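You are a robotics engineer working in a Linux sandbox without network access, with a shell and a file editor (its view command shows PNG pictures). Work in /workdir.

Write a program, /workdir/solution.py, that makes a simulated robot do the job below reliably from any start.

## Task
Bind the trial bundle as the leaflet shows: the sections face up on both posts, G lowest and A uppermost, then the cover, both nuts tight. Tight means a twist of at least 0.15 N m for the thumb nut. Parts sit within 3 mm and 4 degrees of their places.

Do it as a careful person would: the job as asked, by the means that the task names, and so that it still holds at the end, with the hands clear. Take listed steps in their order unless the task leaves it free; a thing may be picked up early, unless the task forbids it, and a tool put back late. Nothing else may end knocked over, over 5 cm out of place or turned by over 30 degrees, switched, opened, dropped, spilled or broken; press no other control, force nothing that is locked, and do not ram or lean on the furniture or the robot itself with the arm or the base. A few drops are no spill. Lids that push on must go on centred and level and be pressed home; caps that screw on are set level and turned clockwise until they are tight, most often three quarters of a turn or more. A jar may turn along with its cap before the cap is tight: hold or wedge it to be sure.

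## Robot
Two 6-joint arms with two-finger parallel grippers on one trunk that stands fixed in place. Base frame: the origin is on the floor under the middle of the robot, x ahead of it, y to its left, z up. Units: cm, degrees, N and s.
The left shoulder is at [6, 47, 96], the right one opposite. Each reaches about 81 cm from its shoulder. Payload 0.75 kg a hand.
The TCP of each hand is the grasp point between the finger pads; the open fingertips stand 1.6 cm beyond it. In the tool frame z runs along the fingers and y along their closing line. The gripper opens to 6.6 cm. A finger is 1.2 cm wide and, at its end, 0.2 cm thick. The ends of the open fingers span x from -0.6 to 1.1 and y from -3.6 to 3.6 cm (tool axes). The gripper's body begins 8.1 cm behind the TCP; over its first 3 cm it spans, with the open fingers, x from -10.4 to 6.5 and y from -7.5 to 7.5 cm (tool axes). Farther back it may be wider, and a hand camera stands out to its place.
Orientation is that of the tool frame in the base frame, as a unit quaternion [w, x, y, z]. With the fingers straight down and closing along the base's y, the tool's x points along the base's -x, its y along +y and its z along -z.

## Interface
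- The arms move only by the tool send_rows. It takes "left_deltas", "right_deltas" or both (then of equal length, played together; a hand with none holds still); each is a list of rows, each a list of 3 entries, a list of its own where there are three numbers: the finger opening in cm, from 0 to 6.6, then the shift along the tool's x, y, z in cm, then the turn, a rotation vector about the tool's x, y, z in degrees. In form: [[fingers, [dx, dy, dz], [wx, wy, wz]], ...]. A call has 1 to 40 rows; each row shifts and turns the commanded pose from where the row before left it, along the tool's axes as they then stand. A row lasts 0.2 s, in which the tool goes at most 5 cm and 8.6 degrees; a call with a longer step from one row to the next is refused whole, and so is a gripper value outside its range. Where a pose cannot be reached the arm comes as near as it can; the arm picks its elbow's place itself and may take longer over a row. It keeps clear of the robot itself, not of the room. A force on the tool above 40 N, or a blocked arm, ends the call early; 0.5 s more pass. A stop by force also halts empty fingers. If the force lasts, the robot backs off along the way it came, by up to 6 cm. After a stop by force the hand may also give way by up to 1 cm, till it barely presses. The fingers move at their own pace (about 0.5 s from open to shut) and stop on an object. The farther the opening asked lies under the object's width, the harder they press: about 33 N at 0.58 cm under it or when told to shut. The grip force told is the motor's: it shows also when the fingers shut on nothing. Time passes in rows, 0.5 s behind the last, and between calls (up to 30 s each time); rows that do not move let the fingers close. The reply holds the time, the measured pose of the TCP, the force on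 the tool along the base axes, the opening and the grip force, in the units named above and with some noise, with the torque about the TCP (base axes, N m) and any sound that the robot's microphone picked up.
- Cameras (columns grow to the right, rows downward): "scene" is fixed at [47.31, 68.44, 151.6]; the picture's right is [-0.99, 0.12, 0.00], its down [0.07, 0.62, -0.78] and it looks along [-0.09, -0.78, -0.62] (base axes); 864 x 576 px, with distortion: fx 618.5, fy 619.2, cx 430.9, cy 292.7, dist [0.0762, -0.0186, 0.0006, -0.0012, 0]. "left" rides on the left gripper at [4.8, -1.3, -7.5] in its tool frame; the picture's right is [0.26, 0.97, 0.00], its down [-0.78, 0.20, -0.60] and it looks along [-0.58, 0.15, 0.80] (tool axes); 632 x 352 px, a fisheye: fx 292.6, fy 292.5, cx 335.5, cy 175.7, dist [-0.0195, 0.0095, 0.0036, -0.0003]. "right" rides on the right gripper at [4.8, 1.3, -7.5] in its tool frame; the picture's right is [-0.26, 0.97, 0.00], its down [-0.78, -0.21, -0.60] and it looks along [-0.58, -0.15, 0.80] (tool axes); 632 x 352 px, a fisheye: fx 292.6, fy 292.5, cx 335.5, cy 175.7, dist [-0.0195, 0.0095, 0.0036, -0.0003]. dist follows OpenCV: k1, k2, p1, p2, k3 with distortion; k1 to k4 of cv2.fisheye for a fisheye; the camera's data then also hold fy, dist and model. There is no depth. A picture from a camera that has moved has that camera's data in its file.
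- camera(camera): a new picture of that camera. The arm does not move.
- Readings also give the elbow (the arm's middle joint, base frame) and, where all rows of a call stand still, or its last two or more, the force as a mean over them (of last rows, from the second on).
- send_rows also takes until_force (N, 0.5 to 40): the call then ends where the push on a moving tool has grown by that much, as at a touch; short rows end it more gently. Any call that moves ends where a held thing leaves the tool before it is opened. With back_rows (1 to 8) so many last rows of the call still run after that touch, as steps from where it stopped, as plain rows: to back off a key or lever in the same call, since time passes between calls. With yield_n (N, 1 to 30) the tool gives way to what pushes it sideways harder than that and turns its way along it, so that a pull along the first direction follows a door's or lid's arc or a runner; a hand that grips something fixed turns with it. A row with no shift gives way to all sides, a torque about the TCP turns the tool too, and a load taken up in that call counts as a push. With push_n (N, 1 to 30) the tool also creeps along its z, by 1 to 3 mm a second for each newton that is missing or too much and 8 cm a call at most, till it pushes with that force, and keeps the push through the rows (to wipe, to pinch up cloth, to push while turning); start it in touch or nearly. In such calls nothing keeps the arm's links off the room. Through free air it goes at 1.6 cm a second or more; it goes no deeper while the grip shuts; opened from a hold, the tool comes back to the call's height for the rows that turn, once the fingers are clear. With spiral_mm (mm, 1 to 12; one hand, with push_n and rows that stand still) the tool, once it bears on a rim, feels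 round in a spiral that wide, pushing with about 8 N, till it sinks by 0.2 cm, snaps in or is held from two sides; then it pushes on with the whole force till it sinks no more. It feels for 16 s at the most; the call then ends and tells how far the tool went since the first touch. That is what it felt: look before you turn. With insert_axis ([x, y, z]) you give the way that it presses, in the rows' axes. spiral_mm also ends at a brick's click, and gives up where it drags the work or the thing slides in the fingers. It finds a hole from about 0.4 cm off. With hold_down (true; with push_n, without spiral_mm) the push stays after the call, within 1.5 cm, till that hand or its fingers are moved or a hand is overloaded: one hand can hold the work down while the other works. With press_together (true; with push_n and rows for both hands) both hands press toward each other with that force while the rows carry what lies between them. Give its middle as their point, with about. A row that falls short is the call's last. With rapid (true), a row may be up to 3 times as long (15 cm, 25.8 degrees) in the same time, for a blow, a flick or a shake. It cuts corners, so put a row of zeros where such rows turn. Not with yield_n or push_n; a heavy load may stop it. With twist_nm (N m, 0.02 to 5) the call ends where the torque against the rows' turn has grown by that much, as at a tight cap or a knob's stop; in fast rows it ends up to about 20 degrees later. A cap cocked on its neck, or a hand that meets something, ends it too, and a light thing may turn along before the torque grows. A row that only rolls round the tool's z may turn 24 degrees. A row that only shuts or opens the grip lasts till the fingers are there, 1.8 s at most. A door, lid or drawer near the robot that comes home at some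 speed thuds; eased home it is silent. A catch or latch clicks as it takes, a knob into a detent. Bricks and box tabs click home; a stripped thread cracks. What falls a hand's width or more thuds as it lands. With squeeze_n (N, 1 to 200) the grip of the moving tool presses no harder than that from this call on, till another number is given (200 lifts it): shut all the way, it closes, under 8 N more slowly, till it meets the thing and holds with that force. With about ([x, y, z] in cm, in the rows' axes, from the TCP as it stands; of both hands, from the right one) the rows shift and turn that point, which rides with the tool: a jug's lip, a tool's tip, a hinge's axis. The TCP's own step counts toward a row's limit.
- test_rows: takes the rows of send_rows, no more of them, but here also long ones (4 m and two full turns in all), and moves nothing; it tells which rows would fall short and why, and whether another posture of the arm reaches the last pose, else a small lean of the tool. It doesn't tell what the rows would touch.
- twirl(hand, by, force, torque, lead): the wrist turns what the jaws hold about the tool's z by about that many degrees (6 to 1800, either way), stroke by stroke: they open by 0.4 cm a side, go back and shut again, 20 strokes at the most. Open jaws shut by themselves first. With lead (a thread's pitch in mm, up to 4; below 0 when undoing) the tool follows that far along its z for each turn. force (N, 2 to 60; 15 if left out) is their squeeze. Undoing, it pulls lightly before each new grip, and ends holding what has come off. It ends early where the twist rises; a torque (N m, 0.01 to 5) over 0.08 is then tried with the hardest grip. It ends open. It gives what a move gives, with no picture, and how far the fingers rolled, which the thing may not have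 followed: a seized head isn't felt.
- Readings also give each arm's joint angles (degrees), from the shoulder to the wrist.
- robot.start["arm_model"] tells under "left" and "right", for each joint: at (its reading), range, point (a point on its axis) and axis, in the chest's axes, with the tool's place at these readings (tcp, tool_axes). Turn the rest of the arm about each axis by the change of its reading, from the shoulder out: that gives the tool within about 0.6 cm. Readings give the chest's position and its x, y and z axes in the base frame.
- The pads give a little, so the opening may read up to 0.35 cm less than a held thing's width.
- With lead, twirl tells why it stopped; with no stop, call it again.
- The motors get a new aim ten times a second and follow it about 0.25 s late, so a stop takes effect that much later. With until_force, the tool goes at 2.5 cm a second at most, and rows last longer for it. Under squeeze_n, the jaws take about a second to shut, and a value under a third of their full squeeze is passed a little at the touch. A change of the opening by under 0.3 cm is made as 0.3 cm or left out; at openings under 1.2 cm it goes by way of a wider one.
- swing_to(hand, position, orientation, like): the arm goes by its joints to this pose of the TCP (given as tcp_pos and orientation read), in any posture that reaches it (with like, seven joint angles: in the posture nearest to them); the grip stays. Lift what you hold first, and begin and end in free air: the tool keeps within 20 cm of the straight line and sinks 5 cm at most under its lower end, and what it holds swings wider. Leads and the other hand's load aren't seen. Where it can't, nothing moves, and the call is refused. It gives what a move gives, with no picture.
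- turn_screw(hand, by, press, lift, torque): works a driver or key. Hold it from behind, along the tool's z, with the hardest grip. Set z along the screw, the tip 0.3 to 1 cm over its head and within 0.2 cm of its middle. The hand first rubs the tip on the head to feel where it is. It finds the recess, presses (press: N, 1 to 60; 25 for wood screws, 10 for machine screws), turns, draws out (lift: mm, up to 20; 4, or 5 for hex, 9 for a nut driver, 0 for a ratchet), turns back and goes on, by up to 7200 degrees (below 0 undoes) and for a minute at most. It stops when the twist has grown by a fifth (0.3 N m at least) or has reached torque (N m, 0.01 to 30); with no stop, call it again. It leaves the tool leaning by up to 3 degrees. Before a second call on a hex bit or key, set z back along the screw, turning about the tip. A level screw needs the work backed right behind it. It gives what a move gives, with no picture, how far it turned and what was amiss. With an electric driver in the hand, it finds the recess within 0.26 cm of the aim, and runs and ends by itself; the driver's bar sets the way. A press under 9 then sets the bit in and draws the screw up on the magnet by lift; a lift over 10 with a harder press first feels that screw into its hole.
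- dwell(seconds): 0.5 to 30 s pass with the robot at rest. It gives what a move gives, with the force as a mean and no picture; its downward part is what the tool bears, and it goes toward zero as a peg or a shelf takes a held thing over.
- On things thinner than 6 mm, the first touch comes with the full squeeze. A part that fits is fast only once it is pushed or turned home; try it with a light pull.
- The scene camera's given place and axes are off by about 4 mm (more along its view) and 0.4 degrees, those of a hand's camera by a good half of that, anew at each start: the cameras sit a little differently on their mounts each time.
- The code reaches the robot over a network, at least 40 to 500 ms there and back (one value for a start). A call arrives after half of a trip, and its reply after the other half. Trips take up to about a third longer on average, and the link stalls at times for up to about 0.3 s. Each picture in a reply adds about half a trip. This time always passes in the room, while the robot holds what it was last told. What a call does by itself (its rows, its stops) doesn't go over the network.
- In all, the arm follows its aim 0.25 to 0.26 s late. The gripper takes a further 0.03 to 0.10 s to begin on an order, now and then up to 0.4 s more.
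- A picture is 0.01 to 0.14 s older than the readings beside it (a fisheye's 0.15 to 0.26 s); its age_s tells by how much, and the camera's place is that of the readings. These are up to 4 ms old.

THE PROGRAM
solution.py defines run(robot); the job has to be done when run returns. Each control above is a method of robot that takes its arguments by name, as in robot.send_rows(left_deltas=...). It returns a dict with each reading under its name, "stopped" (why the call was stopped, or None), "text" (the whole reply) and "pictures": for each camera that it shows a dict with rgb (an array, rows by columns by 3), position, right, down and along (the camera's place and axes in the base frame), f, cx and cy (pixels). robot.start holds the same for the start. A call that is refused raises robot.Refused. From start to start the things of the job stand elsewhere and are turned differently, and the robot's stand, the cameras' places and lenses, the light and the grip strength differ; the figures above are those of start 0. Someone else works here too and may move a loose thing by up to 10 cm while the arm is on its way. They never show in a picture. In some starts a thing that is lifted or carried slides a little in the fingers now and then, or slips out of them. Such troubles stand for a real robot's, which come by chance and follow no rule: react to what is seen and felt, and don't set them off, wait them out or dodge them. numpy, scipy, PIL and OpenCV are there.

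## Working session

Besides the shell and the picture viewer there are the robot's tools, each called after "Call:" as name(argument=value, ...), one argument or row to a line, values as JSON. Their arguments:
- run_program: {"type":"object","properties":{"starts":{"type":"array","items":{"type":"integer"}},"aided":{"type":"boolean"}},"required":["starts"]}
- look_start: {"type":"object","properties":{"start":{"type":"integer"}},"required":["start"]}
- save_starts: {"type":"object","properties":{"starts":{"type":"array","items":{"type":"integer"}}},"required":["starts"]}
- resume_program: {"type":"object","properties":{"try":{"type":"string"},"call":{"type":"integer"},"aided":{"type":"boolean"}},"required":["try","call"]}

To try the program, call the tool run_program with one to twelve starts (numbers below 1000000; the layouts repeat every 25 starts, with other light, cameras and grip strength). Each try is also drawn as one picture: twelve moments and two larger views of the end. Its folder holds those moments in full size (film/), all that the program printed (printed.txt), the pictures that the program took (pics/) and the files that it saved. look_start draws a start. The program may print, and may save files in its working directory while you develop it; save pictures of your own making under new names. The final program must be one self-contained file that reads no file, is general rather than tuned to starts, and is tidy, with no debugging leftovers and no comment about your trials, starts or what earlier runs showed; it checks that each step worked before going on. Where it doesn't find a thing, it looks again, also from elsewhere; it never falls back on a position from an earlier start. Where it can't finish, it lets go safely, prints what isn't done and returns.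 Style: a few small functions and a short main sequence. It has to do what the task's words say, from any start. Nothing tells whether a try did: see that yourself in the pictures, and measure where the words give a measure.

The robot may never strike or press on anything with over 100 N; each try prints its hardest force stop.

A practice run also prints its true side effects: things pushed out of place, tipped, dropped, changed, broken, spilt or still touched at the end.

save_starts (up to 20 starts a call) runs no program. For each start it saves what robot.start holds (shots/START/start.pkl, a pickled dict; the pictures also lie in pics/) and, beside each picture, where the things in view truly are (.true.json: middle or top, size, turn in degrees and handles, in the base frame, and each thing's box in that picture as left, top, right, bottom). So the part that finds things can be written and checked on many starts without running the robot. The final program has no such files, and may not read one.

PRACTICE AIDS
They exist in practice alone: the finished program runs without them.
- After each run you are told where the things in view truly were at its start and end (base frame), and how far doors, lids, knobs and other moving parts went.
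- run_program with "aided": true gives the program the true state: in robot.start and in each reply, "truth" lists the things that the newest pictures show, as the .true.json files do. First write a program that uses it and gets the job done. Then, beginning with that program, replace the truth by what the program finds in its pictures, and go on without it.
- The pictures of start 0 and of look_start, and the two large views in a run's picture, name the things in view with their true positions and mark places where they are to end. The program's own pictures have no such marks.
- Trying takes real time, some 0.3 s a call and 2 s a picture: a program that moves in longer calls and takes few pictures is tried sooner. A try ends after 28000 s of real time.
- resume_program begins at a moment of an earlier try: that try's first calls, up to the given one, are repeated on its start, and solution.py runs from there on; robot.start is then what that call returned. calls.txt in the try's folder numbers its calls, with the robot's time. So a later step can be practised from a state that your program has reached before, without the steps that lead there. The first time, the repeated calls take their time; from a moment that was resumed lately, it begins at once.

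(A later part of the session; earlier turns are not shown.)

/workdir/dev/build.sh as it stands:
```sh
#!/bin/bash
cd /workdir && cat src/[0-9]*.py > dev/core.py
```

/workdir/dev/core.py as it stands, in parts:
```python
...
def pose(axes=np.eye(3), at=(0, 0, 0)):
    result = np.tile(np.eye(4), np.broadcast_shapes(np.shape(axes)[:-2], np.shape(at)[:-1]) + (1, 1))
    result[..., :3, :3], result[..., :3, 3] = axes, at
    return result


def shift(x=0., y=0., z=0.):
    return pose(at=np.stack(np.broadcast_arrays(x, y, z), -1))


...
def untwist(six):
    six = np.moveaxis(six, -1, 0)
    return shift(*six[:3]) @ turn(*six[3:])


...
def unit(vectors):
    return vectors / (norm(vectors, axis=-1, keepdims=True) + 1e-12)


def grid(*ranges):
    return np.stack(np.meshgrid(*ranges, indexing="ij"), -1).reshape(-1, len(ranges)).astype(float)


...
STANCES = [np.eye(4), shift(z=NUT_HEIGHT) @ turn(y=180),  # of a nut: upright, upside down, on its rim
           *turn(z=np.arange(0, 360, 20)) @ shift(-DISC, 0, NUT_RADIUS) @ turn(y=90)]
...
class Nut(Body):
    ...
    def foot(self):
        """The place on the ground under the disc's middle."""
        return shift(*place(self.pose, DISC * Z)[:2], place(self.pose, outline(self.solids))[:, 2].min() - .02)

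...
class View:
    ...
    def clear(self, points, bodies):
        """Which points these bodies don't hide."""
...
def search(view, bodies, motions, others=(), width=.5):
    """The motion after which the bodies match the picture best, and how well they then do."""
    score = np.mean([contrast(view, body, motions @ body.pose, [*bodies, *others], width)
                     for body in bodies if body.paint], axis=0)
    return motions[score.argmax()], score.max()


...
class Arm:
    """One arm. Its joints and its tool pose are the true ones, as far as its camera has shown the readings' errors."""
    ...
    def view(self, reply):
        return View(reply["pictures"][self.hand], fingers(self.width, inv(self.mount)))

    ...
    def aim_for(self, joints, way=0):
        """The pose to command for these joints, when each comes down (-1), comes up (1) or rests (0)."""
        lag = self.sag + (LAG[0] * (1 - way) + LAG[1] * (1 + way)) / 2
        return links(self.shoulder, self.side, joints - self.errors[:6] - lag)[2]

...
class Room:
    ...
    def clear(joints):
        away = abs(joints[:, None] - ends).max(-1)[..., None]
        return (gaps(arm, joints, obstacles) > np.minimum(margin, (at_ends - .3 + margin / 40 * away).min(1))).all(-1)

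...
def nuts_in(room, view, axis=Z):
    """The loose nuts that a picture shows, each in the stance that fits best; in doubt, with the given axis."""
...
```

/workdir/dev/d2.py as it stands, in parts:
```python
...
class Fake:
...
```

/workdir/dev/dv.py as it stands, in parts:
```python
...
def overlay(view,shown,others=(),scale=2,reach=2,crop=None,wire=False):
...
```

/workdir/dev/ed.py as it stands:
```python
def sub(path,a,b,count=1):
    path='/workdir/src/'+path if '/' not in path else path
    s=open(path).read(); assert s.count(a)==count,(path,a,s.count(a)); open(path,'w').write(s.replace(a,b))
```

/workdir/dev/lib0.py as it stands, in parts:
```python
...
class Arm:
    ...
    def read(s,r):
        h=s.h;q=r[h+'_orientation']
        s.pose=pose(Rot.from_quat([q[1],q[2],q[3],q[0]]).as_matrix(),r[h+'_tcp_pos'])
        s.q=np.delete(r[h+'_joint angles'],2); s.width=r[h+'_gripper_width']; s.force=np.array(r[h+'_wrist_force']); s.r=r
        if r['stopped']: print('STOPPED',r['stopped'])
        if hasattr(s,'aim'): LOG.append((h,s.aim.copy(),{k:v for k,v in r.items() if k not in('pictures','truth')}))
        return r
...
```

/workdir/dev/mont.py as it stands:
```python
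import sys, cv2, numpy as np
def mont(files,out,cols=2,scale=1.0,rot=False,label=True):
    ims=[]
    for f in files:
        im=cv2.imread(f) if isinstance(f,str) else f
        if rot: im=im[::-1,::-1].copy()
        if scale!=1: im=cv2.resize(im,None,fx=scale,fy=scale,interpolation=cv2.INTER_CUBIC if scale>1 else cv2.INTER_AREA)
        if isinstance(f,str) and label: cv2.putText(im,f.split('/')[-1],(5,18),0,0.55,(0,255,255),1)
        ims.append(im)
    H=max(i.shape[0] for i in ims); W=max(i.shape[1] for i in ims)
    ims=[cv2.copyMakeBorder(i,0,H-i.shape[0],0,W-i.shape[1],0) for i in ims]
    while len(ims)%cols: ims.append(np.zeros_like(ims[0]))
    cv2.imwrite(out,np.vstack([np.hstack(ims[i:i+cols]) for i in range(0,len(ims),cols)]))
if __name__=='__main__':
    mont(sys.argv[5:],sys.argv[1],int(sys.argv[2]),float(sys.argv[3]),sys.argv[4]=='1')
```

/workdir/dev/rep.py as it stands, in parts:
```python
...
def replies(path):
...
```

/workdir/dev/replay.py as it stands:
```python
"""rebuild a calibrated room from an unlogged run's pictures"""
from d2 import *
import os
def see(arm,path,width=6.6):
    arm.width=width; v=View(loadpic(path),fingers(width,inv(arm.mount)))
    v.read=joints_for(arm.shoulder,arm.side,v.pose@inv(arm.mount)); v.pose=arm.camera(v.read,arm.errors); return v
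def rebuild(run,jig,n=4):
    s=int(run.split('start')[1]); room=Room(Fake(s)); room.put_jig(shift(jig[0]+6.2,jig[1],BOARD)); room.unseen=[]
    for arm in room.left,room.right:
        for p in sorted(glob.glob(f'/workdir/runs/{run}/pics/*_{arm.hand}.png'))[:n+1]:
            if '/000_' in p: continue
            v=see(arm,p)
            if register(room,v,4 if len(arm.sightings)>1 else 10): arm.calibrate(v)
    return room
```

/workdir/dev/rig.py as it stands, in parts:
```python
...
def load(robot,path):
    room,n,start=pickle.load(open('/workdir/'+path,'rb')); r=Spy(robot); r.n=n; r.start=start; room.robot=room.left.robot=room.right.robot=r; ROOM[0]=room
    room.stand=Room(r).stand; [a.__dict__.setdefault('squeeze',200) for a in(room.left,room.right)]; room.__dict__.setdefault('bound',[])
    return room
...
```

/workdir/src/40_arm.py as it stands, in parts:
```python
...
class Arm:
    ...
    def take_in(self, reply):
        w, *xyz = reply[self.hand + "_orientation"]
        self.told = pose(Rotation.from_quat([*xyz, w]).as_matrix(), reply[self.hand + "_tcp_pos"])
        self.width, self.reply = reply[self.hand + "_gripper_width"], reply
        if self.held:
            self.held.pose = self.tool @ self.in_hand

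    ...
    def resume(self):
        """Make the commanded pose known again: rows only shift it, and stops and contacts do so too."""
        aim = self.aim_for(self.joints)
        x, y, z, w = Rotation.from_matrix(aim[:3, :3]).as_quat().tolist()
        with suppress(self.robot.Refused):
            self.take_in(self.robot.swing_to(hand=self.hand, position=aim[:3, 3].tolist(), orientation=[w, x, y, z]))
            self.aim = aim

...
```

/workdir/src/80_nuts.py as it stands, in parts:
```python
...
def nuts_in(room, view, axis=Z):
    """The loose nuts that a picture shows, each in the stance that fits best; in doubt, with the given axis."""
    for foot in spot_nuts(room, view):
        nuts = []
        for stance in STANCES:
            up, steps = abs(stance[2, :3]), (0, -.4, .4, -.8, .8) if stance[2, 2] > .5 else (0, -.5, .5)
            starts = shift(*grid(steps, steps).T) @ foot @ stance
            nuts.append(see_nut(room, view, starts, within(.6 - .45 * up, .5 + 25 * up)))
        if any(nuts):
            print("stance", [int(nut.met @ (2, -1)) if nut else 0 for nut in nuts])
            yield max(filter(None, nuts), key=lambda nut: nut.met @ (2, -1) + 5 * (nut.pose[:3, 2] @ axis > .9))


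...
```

```bash
cd /workdir && cat > /tmp/t2.py <<'E'
import sys; sys.path.insert(0,'/workdir/dev')
from replay import *
room=pickle.load(open('/tmp/r678.pkl','rb')); arm=room.right
P='/workdir/runs/060_start678/pics/'
L=[]; core.print=lambda *a:L.append(a[1:]) if a[0]=='spots' else 0
rng=np.random.default_rng(1)
for n in 808,823,837:
  for k in range(5):
    v=see(arm,P+f'{n}_right.png',3.5); e=rng.normal(0,[.25]*3+[.6]*3); v.pose=v.pose@untwist(e); L.clear()
    r=[(nut.pose[:3,3],nut.pose[2,2].round(1),nut.met) for nut in nuts_in(room,v)]
    print(n,e[[1,3]],*L[0],*(r[0] if r else ['NONE']))
E
time python3 /tmp/t2.py
```

```text
808 [ 0.21 -0.78] [0.82] [27.45 -5.   74.  ] [27.48 -5.05 74.05] 1.0 [36 47]
808 [0.15 0.18] [0.76] [27.95 -6.   74.  ] [27.84 -5.61 73.92] 1.0 [36 60]
808 [-0.04  0.36] [0.72] [27.95 -6.75 74.  ] [27.86 -5.74 75.29] -1.0 [39 49]
808 [-0.06 -0.17] [0.75] [27.7 -6.5 74. ] NONE
808 [-0.47 -0.25] [0.62] [28.45 -7.75 74.  ] NONE
823 [-0.28  1.23] [0.68] [27.2 -7.5 74. ] NONE
823 [-0.41  0.07] [0.64] [28.2 -7.5 74. ] NONE
823 [-0.24  0.06] [0.7] [27.7 -7.  74. ] NONE
823 [ 0.22 -0.49] [0.83] [27.45 -5.   74.  ] [27.46 -5.05 74.03] 1.0 [34 47]
823 [-0.27 -0.01] [0.72] [27.7  -6.75 74.  ] NONE
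837 [ 0.07 -0.66] [0.79] [27.7 -6.  74. ] [27.71 -5.72 73.94] 1.0 [33 47]
837 [0.19 0.15] [0.78] [27.45 -6.25 74.  ] [27.52 -5.96 73.92] 1.0 [34 55]
837 [0.19 0.54] [0.73] [27.95 -6.25 74.  ] [27.98 -5.38 75.38] -1.0 [44 49]
837 [-0.11  0.12] [0.7] [27.95 -6.75 74.  ] NONE
837 [ 0.17 -0.  ] [0.79] [27.45 -6.   74.  ] [27.4  -5.56 73.91] 1.0 [36 53]
real	0m37.627s
user	0m40.520s
sys	0m0.144s
```

```bash
cd /workdir && python3 - <<'E'
import sys; sys.path.insert(0,'dev')
from ed import sub
f='src/80_nuts.py'
sub(f,'''        nuts = []
        for stance in STANCES:
            up, steps = abs(stance[2, :3]), (0, -.4, .4, -.8, .8) if stance[2, 2] > .5 else (0, -.5, .5)
            starts = shift(*grid(steps, steps).T) @ foot @ stance
''','''        nuts, sight = [], unit(foot[:3, 3] - view.pose[:3, 3])
        ways = unit(np.cross(Z, sight)), unit(sight * [1, 1, 0]) / sight[2]  # equally long in the picture
        for stance in STANCES:
            up = abs(stance[2, :3])
            steps = (0, -.4, .4, -.8, .8) if up[2] > .5 else (0, -.5, .5)
            starts = shift(*(grid(steps, steps) @ ways).T) @ foot @ stance
''')
E
dev/build.sh; time python3 /tmp/t2.py; ls dev
```

```text
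808 [ 0.21 -0.78] [0.82] [27.45 -5.   74.  ] [27.48 -5.05 74.05] 1.0 [36 47]
808 [0.15 0.18] [0.76] [27.95 -6.   74.  ] [27.78 -5.19 75.39] -1.0 [39 49]
808 [-0.04  0.36] [0.72] [27.95 -6.75 74.  ] [27.86 -5.65 75.26] -1.0 [40 49]
808 [-0.06 -0.17] [0.75] [27.7 -6.5 74. ] [27.64 -5.43 75.36] -1.0 [40 49]
808 [-0.47 -0.25] [0.62] [28.45 -7.75 74.  ] NONE
823 [-0.28  1.23] [0.68] [27.2 -7.5 74. ] [26.97 -5.86 75.1 ] -1.0 [38 49]
823 [-0.41  0.07] [0.64] [28.2 -7.5 74. ] NONE
823 [-0.24  0.06] [0.7] [27.7 -7.  74. ] [27.67 -5.61 75.22] -1.0 [42 49]
823 [ 0.22 -0.49] [0.83] [27.45 -5.   74.  ] [27.48 -5.15 74.03] 1.0 [38 48]
823 [-0.27 -0.01] [0.72] [27.7  -6.75 74.  ] [27.55 -5.21 75.17] -1.0 [44 49]
837 [ 0.07 -0.66] [0.79] [27.7 -6.  74. ] [27.71 -5.72 73.94] 1.0 [33 47]
837 [0.19 0.15] [0.78] [27.45 -6.25 74.  ] [27.52 -5.96 73.92] 1.0 [34 55]
837 [0.19 0.54] [0.73] [27.95 -6.25 74.  ] [27.98 -5.34 75.37] -1.0 [45 49]
837 [-0.11  0.12] [0.7] [27.95 -6.75 74.  ] [27.92 -5.27 75.2 ] -1.0 [47 49]
837 [ 0.17 -0.  ] [0.79] [27.45 -6.   74.  ] [27.41 -5.69 73.94] 1.0 [33 53]
__pycache__
b1.py
b2.py
build.sh
c1.py
c2.py
cam.py
col2.py
colstat.py
core.py
core_old.py
cov1.py
cov10.py
cov11.py
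cov2.py
cov3.py
cov4.py
cov5.py
cov6.py
cov7.py
cov8.py
cov9.py
creep.py
d2.py
drops.py
dry.py
dry2.py
ds1.py
dv.py
ed.py
err1.py
err2.py
f.sh
feas.py
final.py
fing.py
geo1.py
geo2.py
geo3.py
geo4.py
hn1.py
id1.py
j1.py
j2.py
j3.py
k1.py
kin.py
layouts.py
lg1.py
lib0.py
lk.py
lk2.py
mont.py
n1.py
n10.py
n11.py
n2.py
n3.py
n4.py
n5.py
n6.py
n7.py
n8.py
n9.py
nl1.py
nl2.py
nl3.py
nl4.py
nl5.py
nl6.py
nl7.py
o1.py
p1.py
p2.py
pp1.py
r.sh
rep.py
replay.py
rig.py
s1.py
s2.py
se1.py
se2.py
se3.py
se4.py
se5.py
se6.py
sheet.py
slips.py
so1.py
so2.py
sol_main.py
sw1.py
t1.py
t10.py
t11.py
t12.py
t13.py
t14.py
t15.py
t16.py
t17.py
t18.py
t19.py
t2.py
t20.py
t21.py
t22.py
t3.py
t4.py
t5.py
t6.py
t7.py
t8.py
t9.py
th1.py
th2.py
th3.py
tn.py
topdown.py
tq.py
tq2.py
truths.py
u1.py
uj1.py
up1.py
wo.py
real	0m40.012s
user	0m42.964s
sys	0m0.116s
```

```bash
cd /workdir && cat > /tmp/t3.py <<'E'
import sys; sys.path.insert(0,'/workdir/dev')
from replay import *
room=pickle.load(open('/tmp/r678.pkl','rb')); arm=room.right
P='/workdir/runs/060_start678/pics/'
L=[]; core.print=lambda *a:L.append(a[1][:2]) if a[0]=='stance' else 0
rng=np.random.default_rng(1); ims=[]
sn=core.see_nut; got=[]
def spy(*a):
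    r=sn(*a); got.append(r); return r
core.see_nut=spy
for n in 808,823,837:
  for k in range(5):
    v=see(arm,P+f'{n}_right.png',3.5); e=rng.normal(0,[.25]*3+[.6]*3); v.pose=v.pose@untwist(e); L.clear(); got.clear()
    if e[1]<0: continue
    r=list(nuts_in(room,v))
    print(n,e[[1,3]],L)
    if r[0].pose[2,2]>0 and len(ims)<8:
        for g in got[:2]: ims.append(overlay(v,[g] if g else [],scale=4,crop=(r[0].pose[:3,3]+.6*Z,160)))
mont(ims,'/workdir/view/a.png',4)
E
time python3 /tmp/t3.py
```

```text
808 [ 0.21 -0.78] [[25, 0]]
808 [0.15 0.18] [[12, 29]]
823 [ 0.22 -0.49] [[28, 0]]
837 [ 0.07 -0.66] [[19, 13]]
837 [0.19 0.15] [[13, 15]]
837 [0.19 0.54] [[0, 41]]
837 [ 0.17 -0.  ] [[13, 17]]
real	0m20.138s
user	0m21.534s
sys	0m0.135s
```

View /workdir/view/a.png

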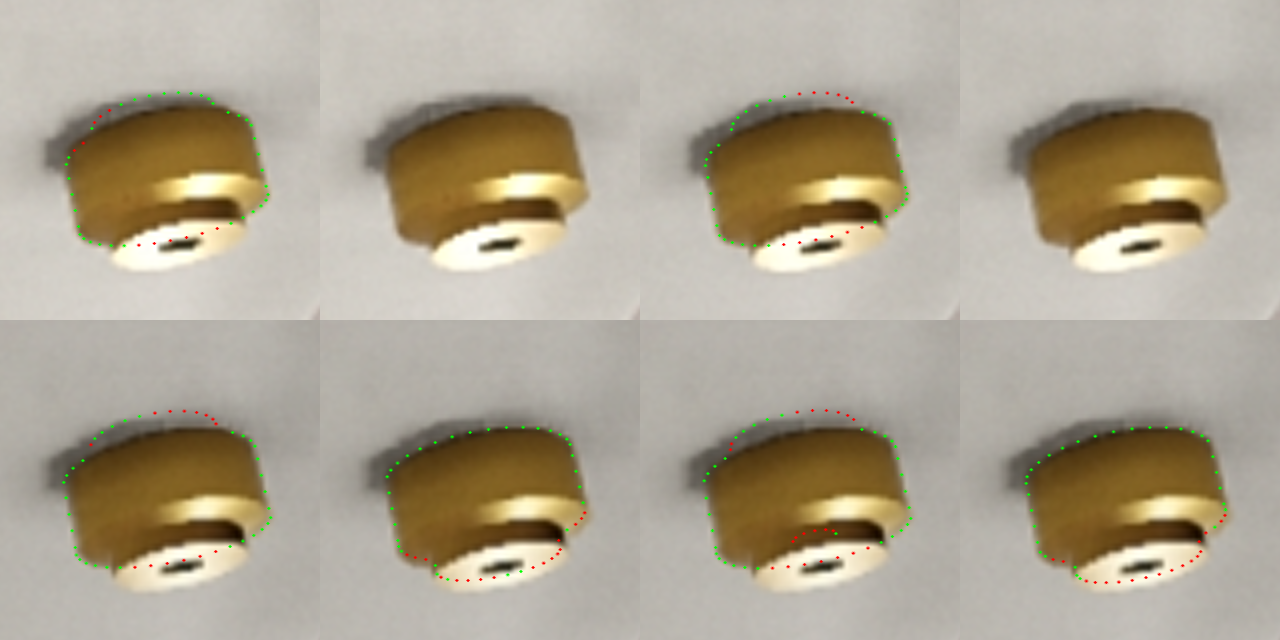

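```bash
cd /workdir && cat > solution.py <<'E'
def run(robot):
    print(robot.start["text"][:900])
E
cat dev/drops.py; python3 dev/drops.py 057 059 | cut -c1-200 | head -30
```

```text
import sys,re,glob
for d in sorted(sum((glob.glob(f'/workdir/runs/{r}_start*') for r in sys.argv[1:]),[])):
    try: B=re.split(r'\n(?=#\d+ )',open(d+'/replies.txt').read())
    except: continue
    log=open(d+'/log.txt').read()
    for i,b in enumerate(B):
        if 'left the tool' in b:
            h=re.search(r'\((\w+) hand\)',b)[1]; w=re.search(h+r'_gripper_width: (\S+)',b)[1]; n=int(b[1:].split()[0])
            if float(w)>.1: continue
            j=max(k for k in range(i) if '<grip<' in B[k][:20]); t=lambda b:float(re.search(r'clock: (\S+)',b)[1]); p=lambda b:re.search(h+r'_tcp_pos: (.*)',b)[1]
            st=re.search(rf'STOP {n} .*',log); nuts=re.findall(r"'thumb nut', (\[.*?\], \d+)",st[0]) if st else ''
            print(d[14:],n,h,B[j].split()[1][10:],b.split()[1][12:],'dt %.1f'%(t(b)-t(B[j])),p(B[j]),p(b),nuts if 'nut' in B[j][:40] else '')
057_start630 339 right clasp glide dt 3.9 [37.95, -54.84, 89.05] [38.06, -54.98, 101.38] 
057_start632 281 right clasp glide dt 2.3 [38.54, -58.09, 88.7] [38.84, -58.22, 94.65] 
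057_start640 124 right clasp glide dt 2.1 [44.86, -35.33, 88.99] [44.96, -35.29, 94.25] 
057_start640 727 right pick_nut glide dt 2.0 [28.35, -17.88, 76.2] [27.66, -17.62, 81.24] ['[31.2, -16.3, 74.6], 180', '[49.7, -19.0, 84.9], 0']
057_start640 777 right pick_nut glide dt 2.2 [42.36, -13.69, 86.6] [44.39, -13.72, 91.54] ['[41.6, -14.3, 85.0], 0', '[49.7, -19.0, 84.9], 0']
057_start643 788 right pick_nut travel dt 5.0 [30.1, -5.81, 76.32] [37.6, 2.51, 90.02] ['[24.7, -15.9, 74.6], 180', '[54.6, -18.9, 84.9], 0']
059_start601 559 right stays_behind glide dt 2.3 [53.65, -29.58, 86.68] [53.96, -29.41, 89.32] 
059_start671 58 left clasp glide dt 2.1 [35.83, 9.46, 88.65] [35.99, 9.64, 93.66] 
059_start671 73 left clasp glide dt 2.2 [34.98, 9.75, 88.66] [34.83, 9.69, 93.72] 
059_start673 606 right stays_behind glide dt 2.4 [54.75, -19.6, 86.65] [55.1, -19.44, 89.53] 
059_start673 726 right pick_nut glide dt 2.3 [31.7, -25.85, 76.1] [31.2, -24.41, 81.14] ['[31.5, -25.4, 74.7], 0', '[54.8, -18.9, 84.9], 0']
```

Call:
resume_program(
  try="runs/060_start680",
  call=109,
)

```text
start 680: the program ran to its end; ended at 211 s after 0 calls; force stops 0; side effects: none; picture: runs/062_start680/film.png
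truly, at the start (base frame, cm): costs section middle [43.3, 4.8, 83.5], turned -157.0 degrees; exhibits section middle [35.0, -49.9, 83.5], turned 34.0 degrees; letters section middle [39.0, 14.9, 83.5], turned -157.0 degrees; reports section middle [41.1, -59.1, 83.5], turned 34.0 degrees; statements section middle [45.4, -0.3, 83.5], turned -157.0 degrees; orders section middle [38.0, -54.5, 83.5], turned 34.0 degrees; pleadings section middle [41.2, 9.8, 83.5], turned -157.0 degrees; front cover middle [44.1, -63.7, 83.1], turned 34.0 degrees; thumb nut middle [32.2, -13.3, 74.6], turned 69.0 degrees; thumb nut middle [37.5, -38.7, 74.6], turned 156.0 degrees; paper sorter middle [42.2, 7.3, 76.5], turned -67.0 degrees; back board middle [48.5, -25.0, 82.7], turned -90.0 degrees
truly, at the end (base frame, cm): costs section middle [47.7, -25.2, 80.5], turned -89.0 degrees; exhibits section middle [35.0, -49.9, 83.5], turned 34.0 degrees; letters section middle [39.0, 14.9, 83.5], turned -157.0 degrees; reports section middle [41.1, -59.1, 83.5], turned 34.0 degrees; statements section middle [45.4, -0.3, 83.5], turned -157.0 degrees; orders section middle [38.0, -54.5, 83.5], turned 34.0 degrees; pleadings section middle [41.2, 9.8, 83.5], turned -157.0 degrees; front cover middle [44.1, -63.7, 83.1], turned 34.0 degrees; thumb nut middle [32.2, -13.3, 74.6], turned 69.0 degrees; thumb nut middle [37.5, -38.7, 74.6], turned 156.0 degrees; back board middle [48.5, -25.0, 82.7], turned -90.0 degrees; paper sorter middle [39.6, -56.8, 76.5], turned -56.0 degrees; leaflet middle [73.2, -27.9, 87.3], turned -74.0 degrees; paper sorter middle [42.2, 7.3, 76.5], turned -67.0 degrees
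clock: 210.8
left_tcp_pos: [26.81, 47.91, 120.6]
left_orientation: [0.202, -0.026, 0.979, 0.016]
left_wrist_force: [3.1, -0.7, 4.3]
left_torque: [-0.04, -0.24, -0.03]
left_gripper_width: 6.6
left_grasp_force: 0.1
left_joint angles: [-0.4, -36.2, 0.0, 95.7, -2.2, 97.2, 1.7]
left_elbow: [-6.91, 46.91, 123.7]
right_tcp_pos: [32.8, -31.28, 94.93]
right_orientation: [0.021, 0.059, 0.969, 0.239]
right_wrist_force: [0.4, 1.1, -4.8]
right_torque: [0.02, -0.18, -0.12]
right_gripper_width: 6.58
right_grasp_force: 0.1
right_joint angles: [14.5, -11.8, 0.0, 129.5, -148.5, -55.1, -175.3]
right_elbow: [5.69, -47.1, 126.6]
right hand out of reach, approached as far as the arm can: row 34 (row 34: joint 6 at its end (1 is at the shoulder); short by 0.9 cm and 3.0 degrees)
right joints allow a turn about the tool's z of: [350.0, 0.0]
chest position: [-0.01, -0.02, 95.99]
chest axes: [[1.0, 0.0, 0.0], [0.
```

```bash
cd /workdir && cat > /tmp/fl.py <<'E'
import re,glob
for d in sorted(glob.glob('/workdir/runs/0[45]*_start*/replies.txt')):
    s=open(d).read(); B=re.split(r'\n(?=#\d+ )',s); out=[]; last=0
    for b in B:
        j=[[float(x) for x in m.split(',')] for m in re.findall(r'_joint angles: \[(.*?)\]',b)]
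        if any(q[5]<8 for q in j): out.append((b.split('\n')[0][:50],min(q[5] for q in j)))
        if 'out of reach' in b: out.append((b.split('\n')[0][:40],re.search(r'out of reach.*',b)[0][47:130]))
    if out: print(d[14:27],len(out),out[:2])
E
python3 /tmp/fl.py | cut -c1-260; cat > solution.py <<'E'
import sys; sys.path.insert(0,'/workdir/dev')
from d2 import *
def run(robot):
    st=robot.start; print(st['right_joint angles'],st['right_tcp_pos'])
    robot.start={**Fake(680).start,**{k:v for k,v in st.items() if k!='pictures'}}
    arm=Arm(robot,'right'); aim=arm.aim_for(arm.joints)
    x, y, z, w = Rotation.from_matrix(aim[:3, :3]).as_quat().tolist()
    for i in range(2):
        r=robot.swing_to(hand='right', position=aim[:3, 3].tolist(), orientation=[w, x, y, z], like=np.insert(arm.joints,2,0).tolist())
        print(r['clock'],r['right_joint angles'],r['right_tcp_pos'],r['text'][-300:])
    r=robot.swing_to(hand='right', position=aim[:3, 3].tolist(), orientation=[w, x, y, z])
    print(r['clock'],r['right_joint angles'],r['right_tcp_pos'],r['text'][-300:])
E
```

```text
048_start310/ 30 [("#460 send<follow<travel send_rows {'right_deltas':", 7.4), ("#461 send<follow<glide send_rows {'right_deltas': ", 3.2)]
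049_start511/ 2 [("#708 send<rub_down<seat_nut send_rows {'", ' row 2 (row 2: joint 2 at its end (1 is at the shoulder); short by 0.0 cm and 0.0 d'), ("#726 send<rub_down<seat_nut send_rows {'", ' row 2 (row 2: joint 2 at its end (1 is at the shoulder); short 
050_start537/ 1 [("#589 send<follow<glide send_rows {'right", " row 3 (row 3: the arm would meet the robot's body; short by 0.5 cm and 0.0 degrees")]
059_start666/ 6 [("#285 send<follow<settle send_rows {'righ", " row 5 (row 5: the arm would meet the robot's body; short by 0.3 cm and 0.0 degrees"), ("#299 send<follow<settle send_rows {'righ", " row 4 (row 4: the arm would meet the robot's body; short by 0.4
```

Call:
resume_program(
  try="runs/060_start680",
  call=107,
)

```text
start 680: the program ran to its end; ended at 205 s after 3 calls; force stops 0; side effects: none; picture: runs/063_start680/film.png
truly, at the start (base frame, cm): costs section middle [43.3, 4.8, 83.5], turned -157.0 degrees; exhibits section middle [35.0, -49.9, 83.5], turned 34.0 degrees; letters section middle [39.0, 14.9, 83.5], turned -157.0 degrees; reports section middle [41.1, -59.1, 83.5], turned 34.0 degrees; statements section middle [45.4, -0.3, 83.5], turned -157.0 degrees; orders section middle [38.0, -54.5, 83.5], turned 34.0 degrees; pleadings section middle [41.2, 9.8, 83.5], turned -157.0 degrees; front cover middle [44.1, -63.7, 83.1], turned 34.0 degrees; thumb nut middle [32.2, -13.3, 74.6], turned 69.0 degrees; thumb nut middle [37.5, -38.7, 74.6], turned 156.0 degrees; paper sorter middle [42.2, 7.3, 76.5], turned -67.0 degrees; back board middle [48.5, -25.0, 82.7], turned -90.0 degrees
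truly, at the end (base frame, cm): costs section middle [47.7, -25.2, 80.5], turned -89.0 degrees; exhibits section middle [35.0, -49.9, 83.5], turned 34.0 degrees; letters section middle [39.0, 14.9, 83.5], turned -157.0 degrees; reports section middle [41.1, -59.1, 83.5], turned 34.0 degrees; statements section middle [45.4, -0.3, 83.5], turned -157.0 degrees; orders section middle [38.0, -54.5, 83.5], turned 34.0 degrees; pleadings section middle [41.2, 9.8, 83.5], turned -157.0 degrees; front cover middle [44.1, -63.7, 83.1], turned 34.0 degrees; thumb nut middle [32.2, -13.3, 74.6], turned 69.0 degrees; thumb nut middle [37.5, -38.7, 74.6], turned 156.0 degrees; back board middle [48.5, -25.0, 82.7], turned -90.0 degrees; paper sorter middle [39.6, -56.8, 76.5], turned -56.0 degrees; leaflet middle [73.2, -27.9, 87.3], turned -74.0 degrees; paper sorter middle [42.2, 7.3, 76.5], turned -67.0 degrees
[28.9, 0.8, 0.0, 149.3, 165.8, 20.5, 97.4] [37.2, -27.88, 87.08]
199.8 [28.9, 0.8, 0.0, 149.3, 166.3, 20.4, 96.8] [37.23, -27.91, 87.08] e: [0.9, 0.1, -3.9]
right_torque: [0.1, -0.14, 0.1]
right_gripper_width: 6.58
right_grasp_force: 0.0
right_joint angles: [28.9, 0.8, 0.0, 149.3, 166.3, 20.4, 96.8]
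right_elbow: [11.59, -43.9, 125.9]
chest position: [-0.01, -0.02, 95.99]
chest axes: [[1.0, 0.0, 0.0], [0.0, 1.0, 0.0], [0.0, 0.0, 1.0]]
200.6 [28.9, 0.8, 0.0, 149.3, 166.3, 20.4, 96.8] [37.23, -27.91, 87.08] [1.6, -0.1, -4.4]
right_torque: [0.11, -0.11, 0.05]
right_gripper_width: 6.58
right_grasp_force: 0.0
right_joint angles: [28.9, 0.8, 0.0, 149.3, 166.3, 20.4, 96.8]
right_elbow: [11.59, -43.9, 125.9]
chest position: [-0.01, -0.02, 95.99]
chest axes: [[1.0, 0.0, 0.0], [0.0, 1.0, 0.0], [0.0, 0.0, 1.0]]
205.0 [28.8, 0.8, 0.0, 149.3, -14.5, -20.6, -82.5] [37.22, -27.88, 87.1] 1.9, 0.9, -2.4]
right_torque: [-0.06, 0.16, -0.1]
right_gripper_width: 6.58
right_grasp_force: 0.1
right_joint angles: [28.8, 0.8, 0.0, 149.3, -14.5, -20.6, -82.5]
right_elbow: [11.59, -43.9, 125.9]
chest position: [-0.01, -0.02, 95.99]
chest axes: [[1.0, 0.0, 0.0], [0.0, 1.0, 0.0], [0.0, 0.0, 1.0]]
```

```bash
cd /workdir && python3 - <<'E'
import sys; sys.path.insert(0,'dev')
from ed import sub
sub('src/40_arm.py','''            self.take_in(self.robot.swing_to(hand=self.hand, position=aim[:3, 3].tolist(), orientation=[w, x, y, z]))
''','''            self.take_in(self.robot.swing_to(hand=self.hand, position=aim[:3, 3].tolist(), orientation=[w, x, y, z],
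                                             like=np.insert(self.joints, 2, 0).tolist()))
''')
E
dev/build.sh
for d in 028_start0 048_start304 049_start502 057_start630 060_start677; do ls runs/$d/film | tail -3 | tr '\n' ' '; echo; done; python3 dev/drops.py 02 028 029 03? 04? 050 052 | grep -v nut | cut -c1-120
```

```text
09_247s.png 10_294s.png 11_328s.png 
09_93s.png 10_97s.png 11_109s.png 
09_476s.png 10_590s.png 11_680s.png 
09_760s.png 10_848s.png 11_954s.png 
028_start0 107 right clasp glide dt 4.5 [57.63, -33.9, 88.88] [52.31, -31.48, 106.39] 
028_start20 262 left clasp glide dt 2.2 [30.65, 6.59, 89.14] [30.34, 6.7, 94.59] 
028_start23 417 right clasp glide dt 2.1 [49.91, -55.24, 89.42] [49.85, -55.19, 94.74] 
029_start20 317 right clasp glide dt 2.4 [44.63, -44.19, 89.11] [44.94, -44.03, 94.91] 
029_start23 428 right clasp glide dt 2.3 [49.9, -55.41, 89.59] [49.9, -55.63, 94.9] ls: cannot access 'runs/028_start0/film': No such file or directory
Traceback (most recent call last):
  File "/workdir/dev/drops.py", line 5, in <module>
    log=open(d+'/log.txt').read()
        ~~~~^^^^^^^^^^^^^^
FileNotFoundError: [Errno 2] No such file or directory: '/workdir/runs/030_start1/log.txt'
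```

```bash
cd /workdir && sed -i "s|    log=open(d+'/log.txt').read()|    log=open(d+'/log.txt').read() if glob.glob(d+'/log.txt') else ''|" dev/drops.py; python3 dev/drops.py 03? 04? 050 052 | grep -v nut | cut -c1-120; python3 dev/mont.py view/a.png 2 1 0 runs/048_start304/film/11_* runs/049_start502/film/11_* runs/057_start630/film/11_* runs/060_start677/film/11_*; ls runs/028_start0 | head -30 | tr '\n' ' '
```

```text
038_start10 95 right clasp glide dt 2.1 [47.7, -44.95, 88.74] [47.94, -45.26, 94.61] 
038_start12 104 right clasp glide dt 2.4 [35.31, -39.68, 88.92] [35.38, -39.69, 94.64] 
038_start2 608 right screw_down stroke dt 3.0 [59.94, -24.78, 87.11] [59.87, -25.89, 86.75] 
040_start30 89 right clasp glide dt 2.5 [34.99, -50.09, 89.08] [34.99, -50.22, 95.03] 
041_start56 120 right clasp glide dt 2.1 [51.36, -43.28, 88.67] [51.48, -43.33, 94.32] 
041_start56 523 right clasp glide dt 2.2 [50.63, -59.52, 89.39] [50.89, -59.79, 95.25] 
048_start300 967 right screw_down stroke dt 7.2 [59.15, -5.42, 85.73] [59.59, -4.95, 88.02] 
048_start304 168 left clasp travel dt 6.2 [32.5, 9.29, 89.31] [28.87, 0.11, 107.26] 
048_start308 812 right screw_down stroke dt 5.7 [54.82, -11.78, 86.4] [53.26, -11.06, 86.45] 
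049_start500 937 right screw_down stroke dt 5.9 [58.93, -5.9, 85.64] [59.07, -5.07, 87.68] 
049_start502 45 left clasp travel dt 7.9 [37.82, 3.82, 89.8] [25.31, -2.95, 104.65] 
050_start529 868 right screw_down stroke dt 4.1 [49.89, -15.96, 86.25] [50.71, -16.85, 86.35] 
050_start540 291 left clasp glide dt 2.2 [44.88, 4.3, 88.95] [44.87, 4.2, 94.42] 
052_start550 123 right clasp glide dt 2.5 [57.62, -33.75, 88.96] [57.67, -33.92, 94.34] 
calls.txt ck_G.pkl ck_survey.pkl film.png fit007_find_jig.jpg fit010_register.jpg fit013_register.jpg fit017_register.jpg fit021_register.jpg fit024_register.jpg fit027_register.jpg fit030_fit_sorter.jpg fit034_fit_sorter.jpg fit037_fit_sorter.jpg fit048_see_held.jpg fit063_register.jpg fit066_see_held.jpg fit076_see_held.jpg fit079_see_held.jpg fit087_see_held.jpg fit090_see_held.jpg fit095_lies_flat.jpg fit100_fit_sorter.jpg fit113_fit_sorter.jpg fit113_see_standing.jpg fit117_fit_sorter.jpg fit121_fit_sorter.jpg fit121_see_standing.jpg fit125_fit_sorter.jpg fit129_fit_sorter.jpg 
```

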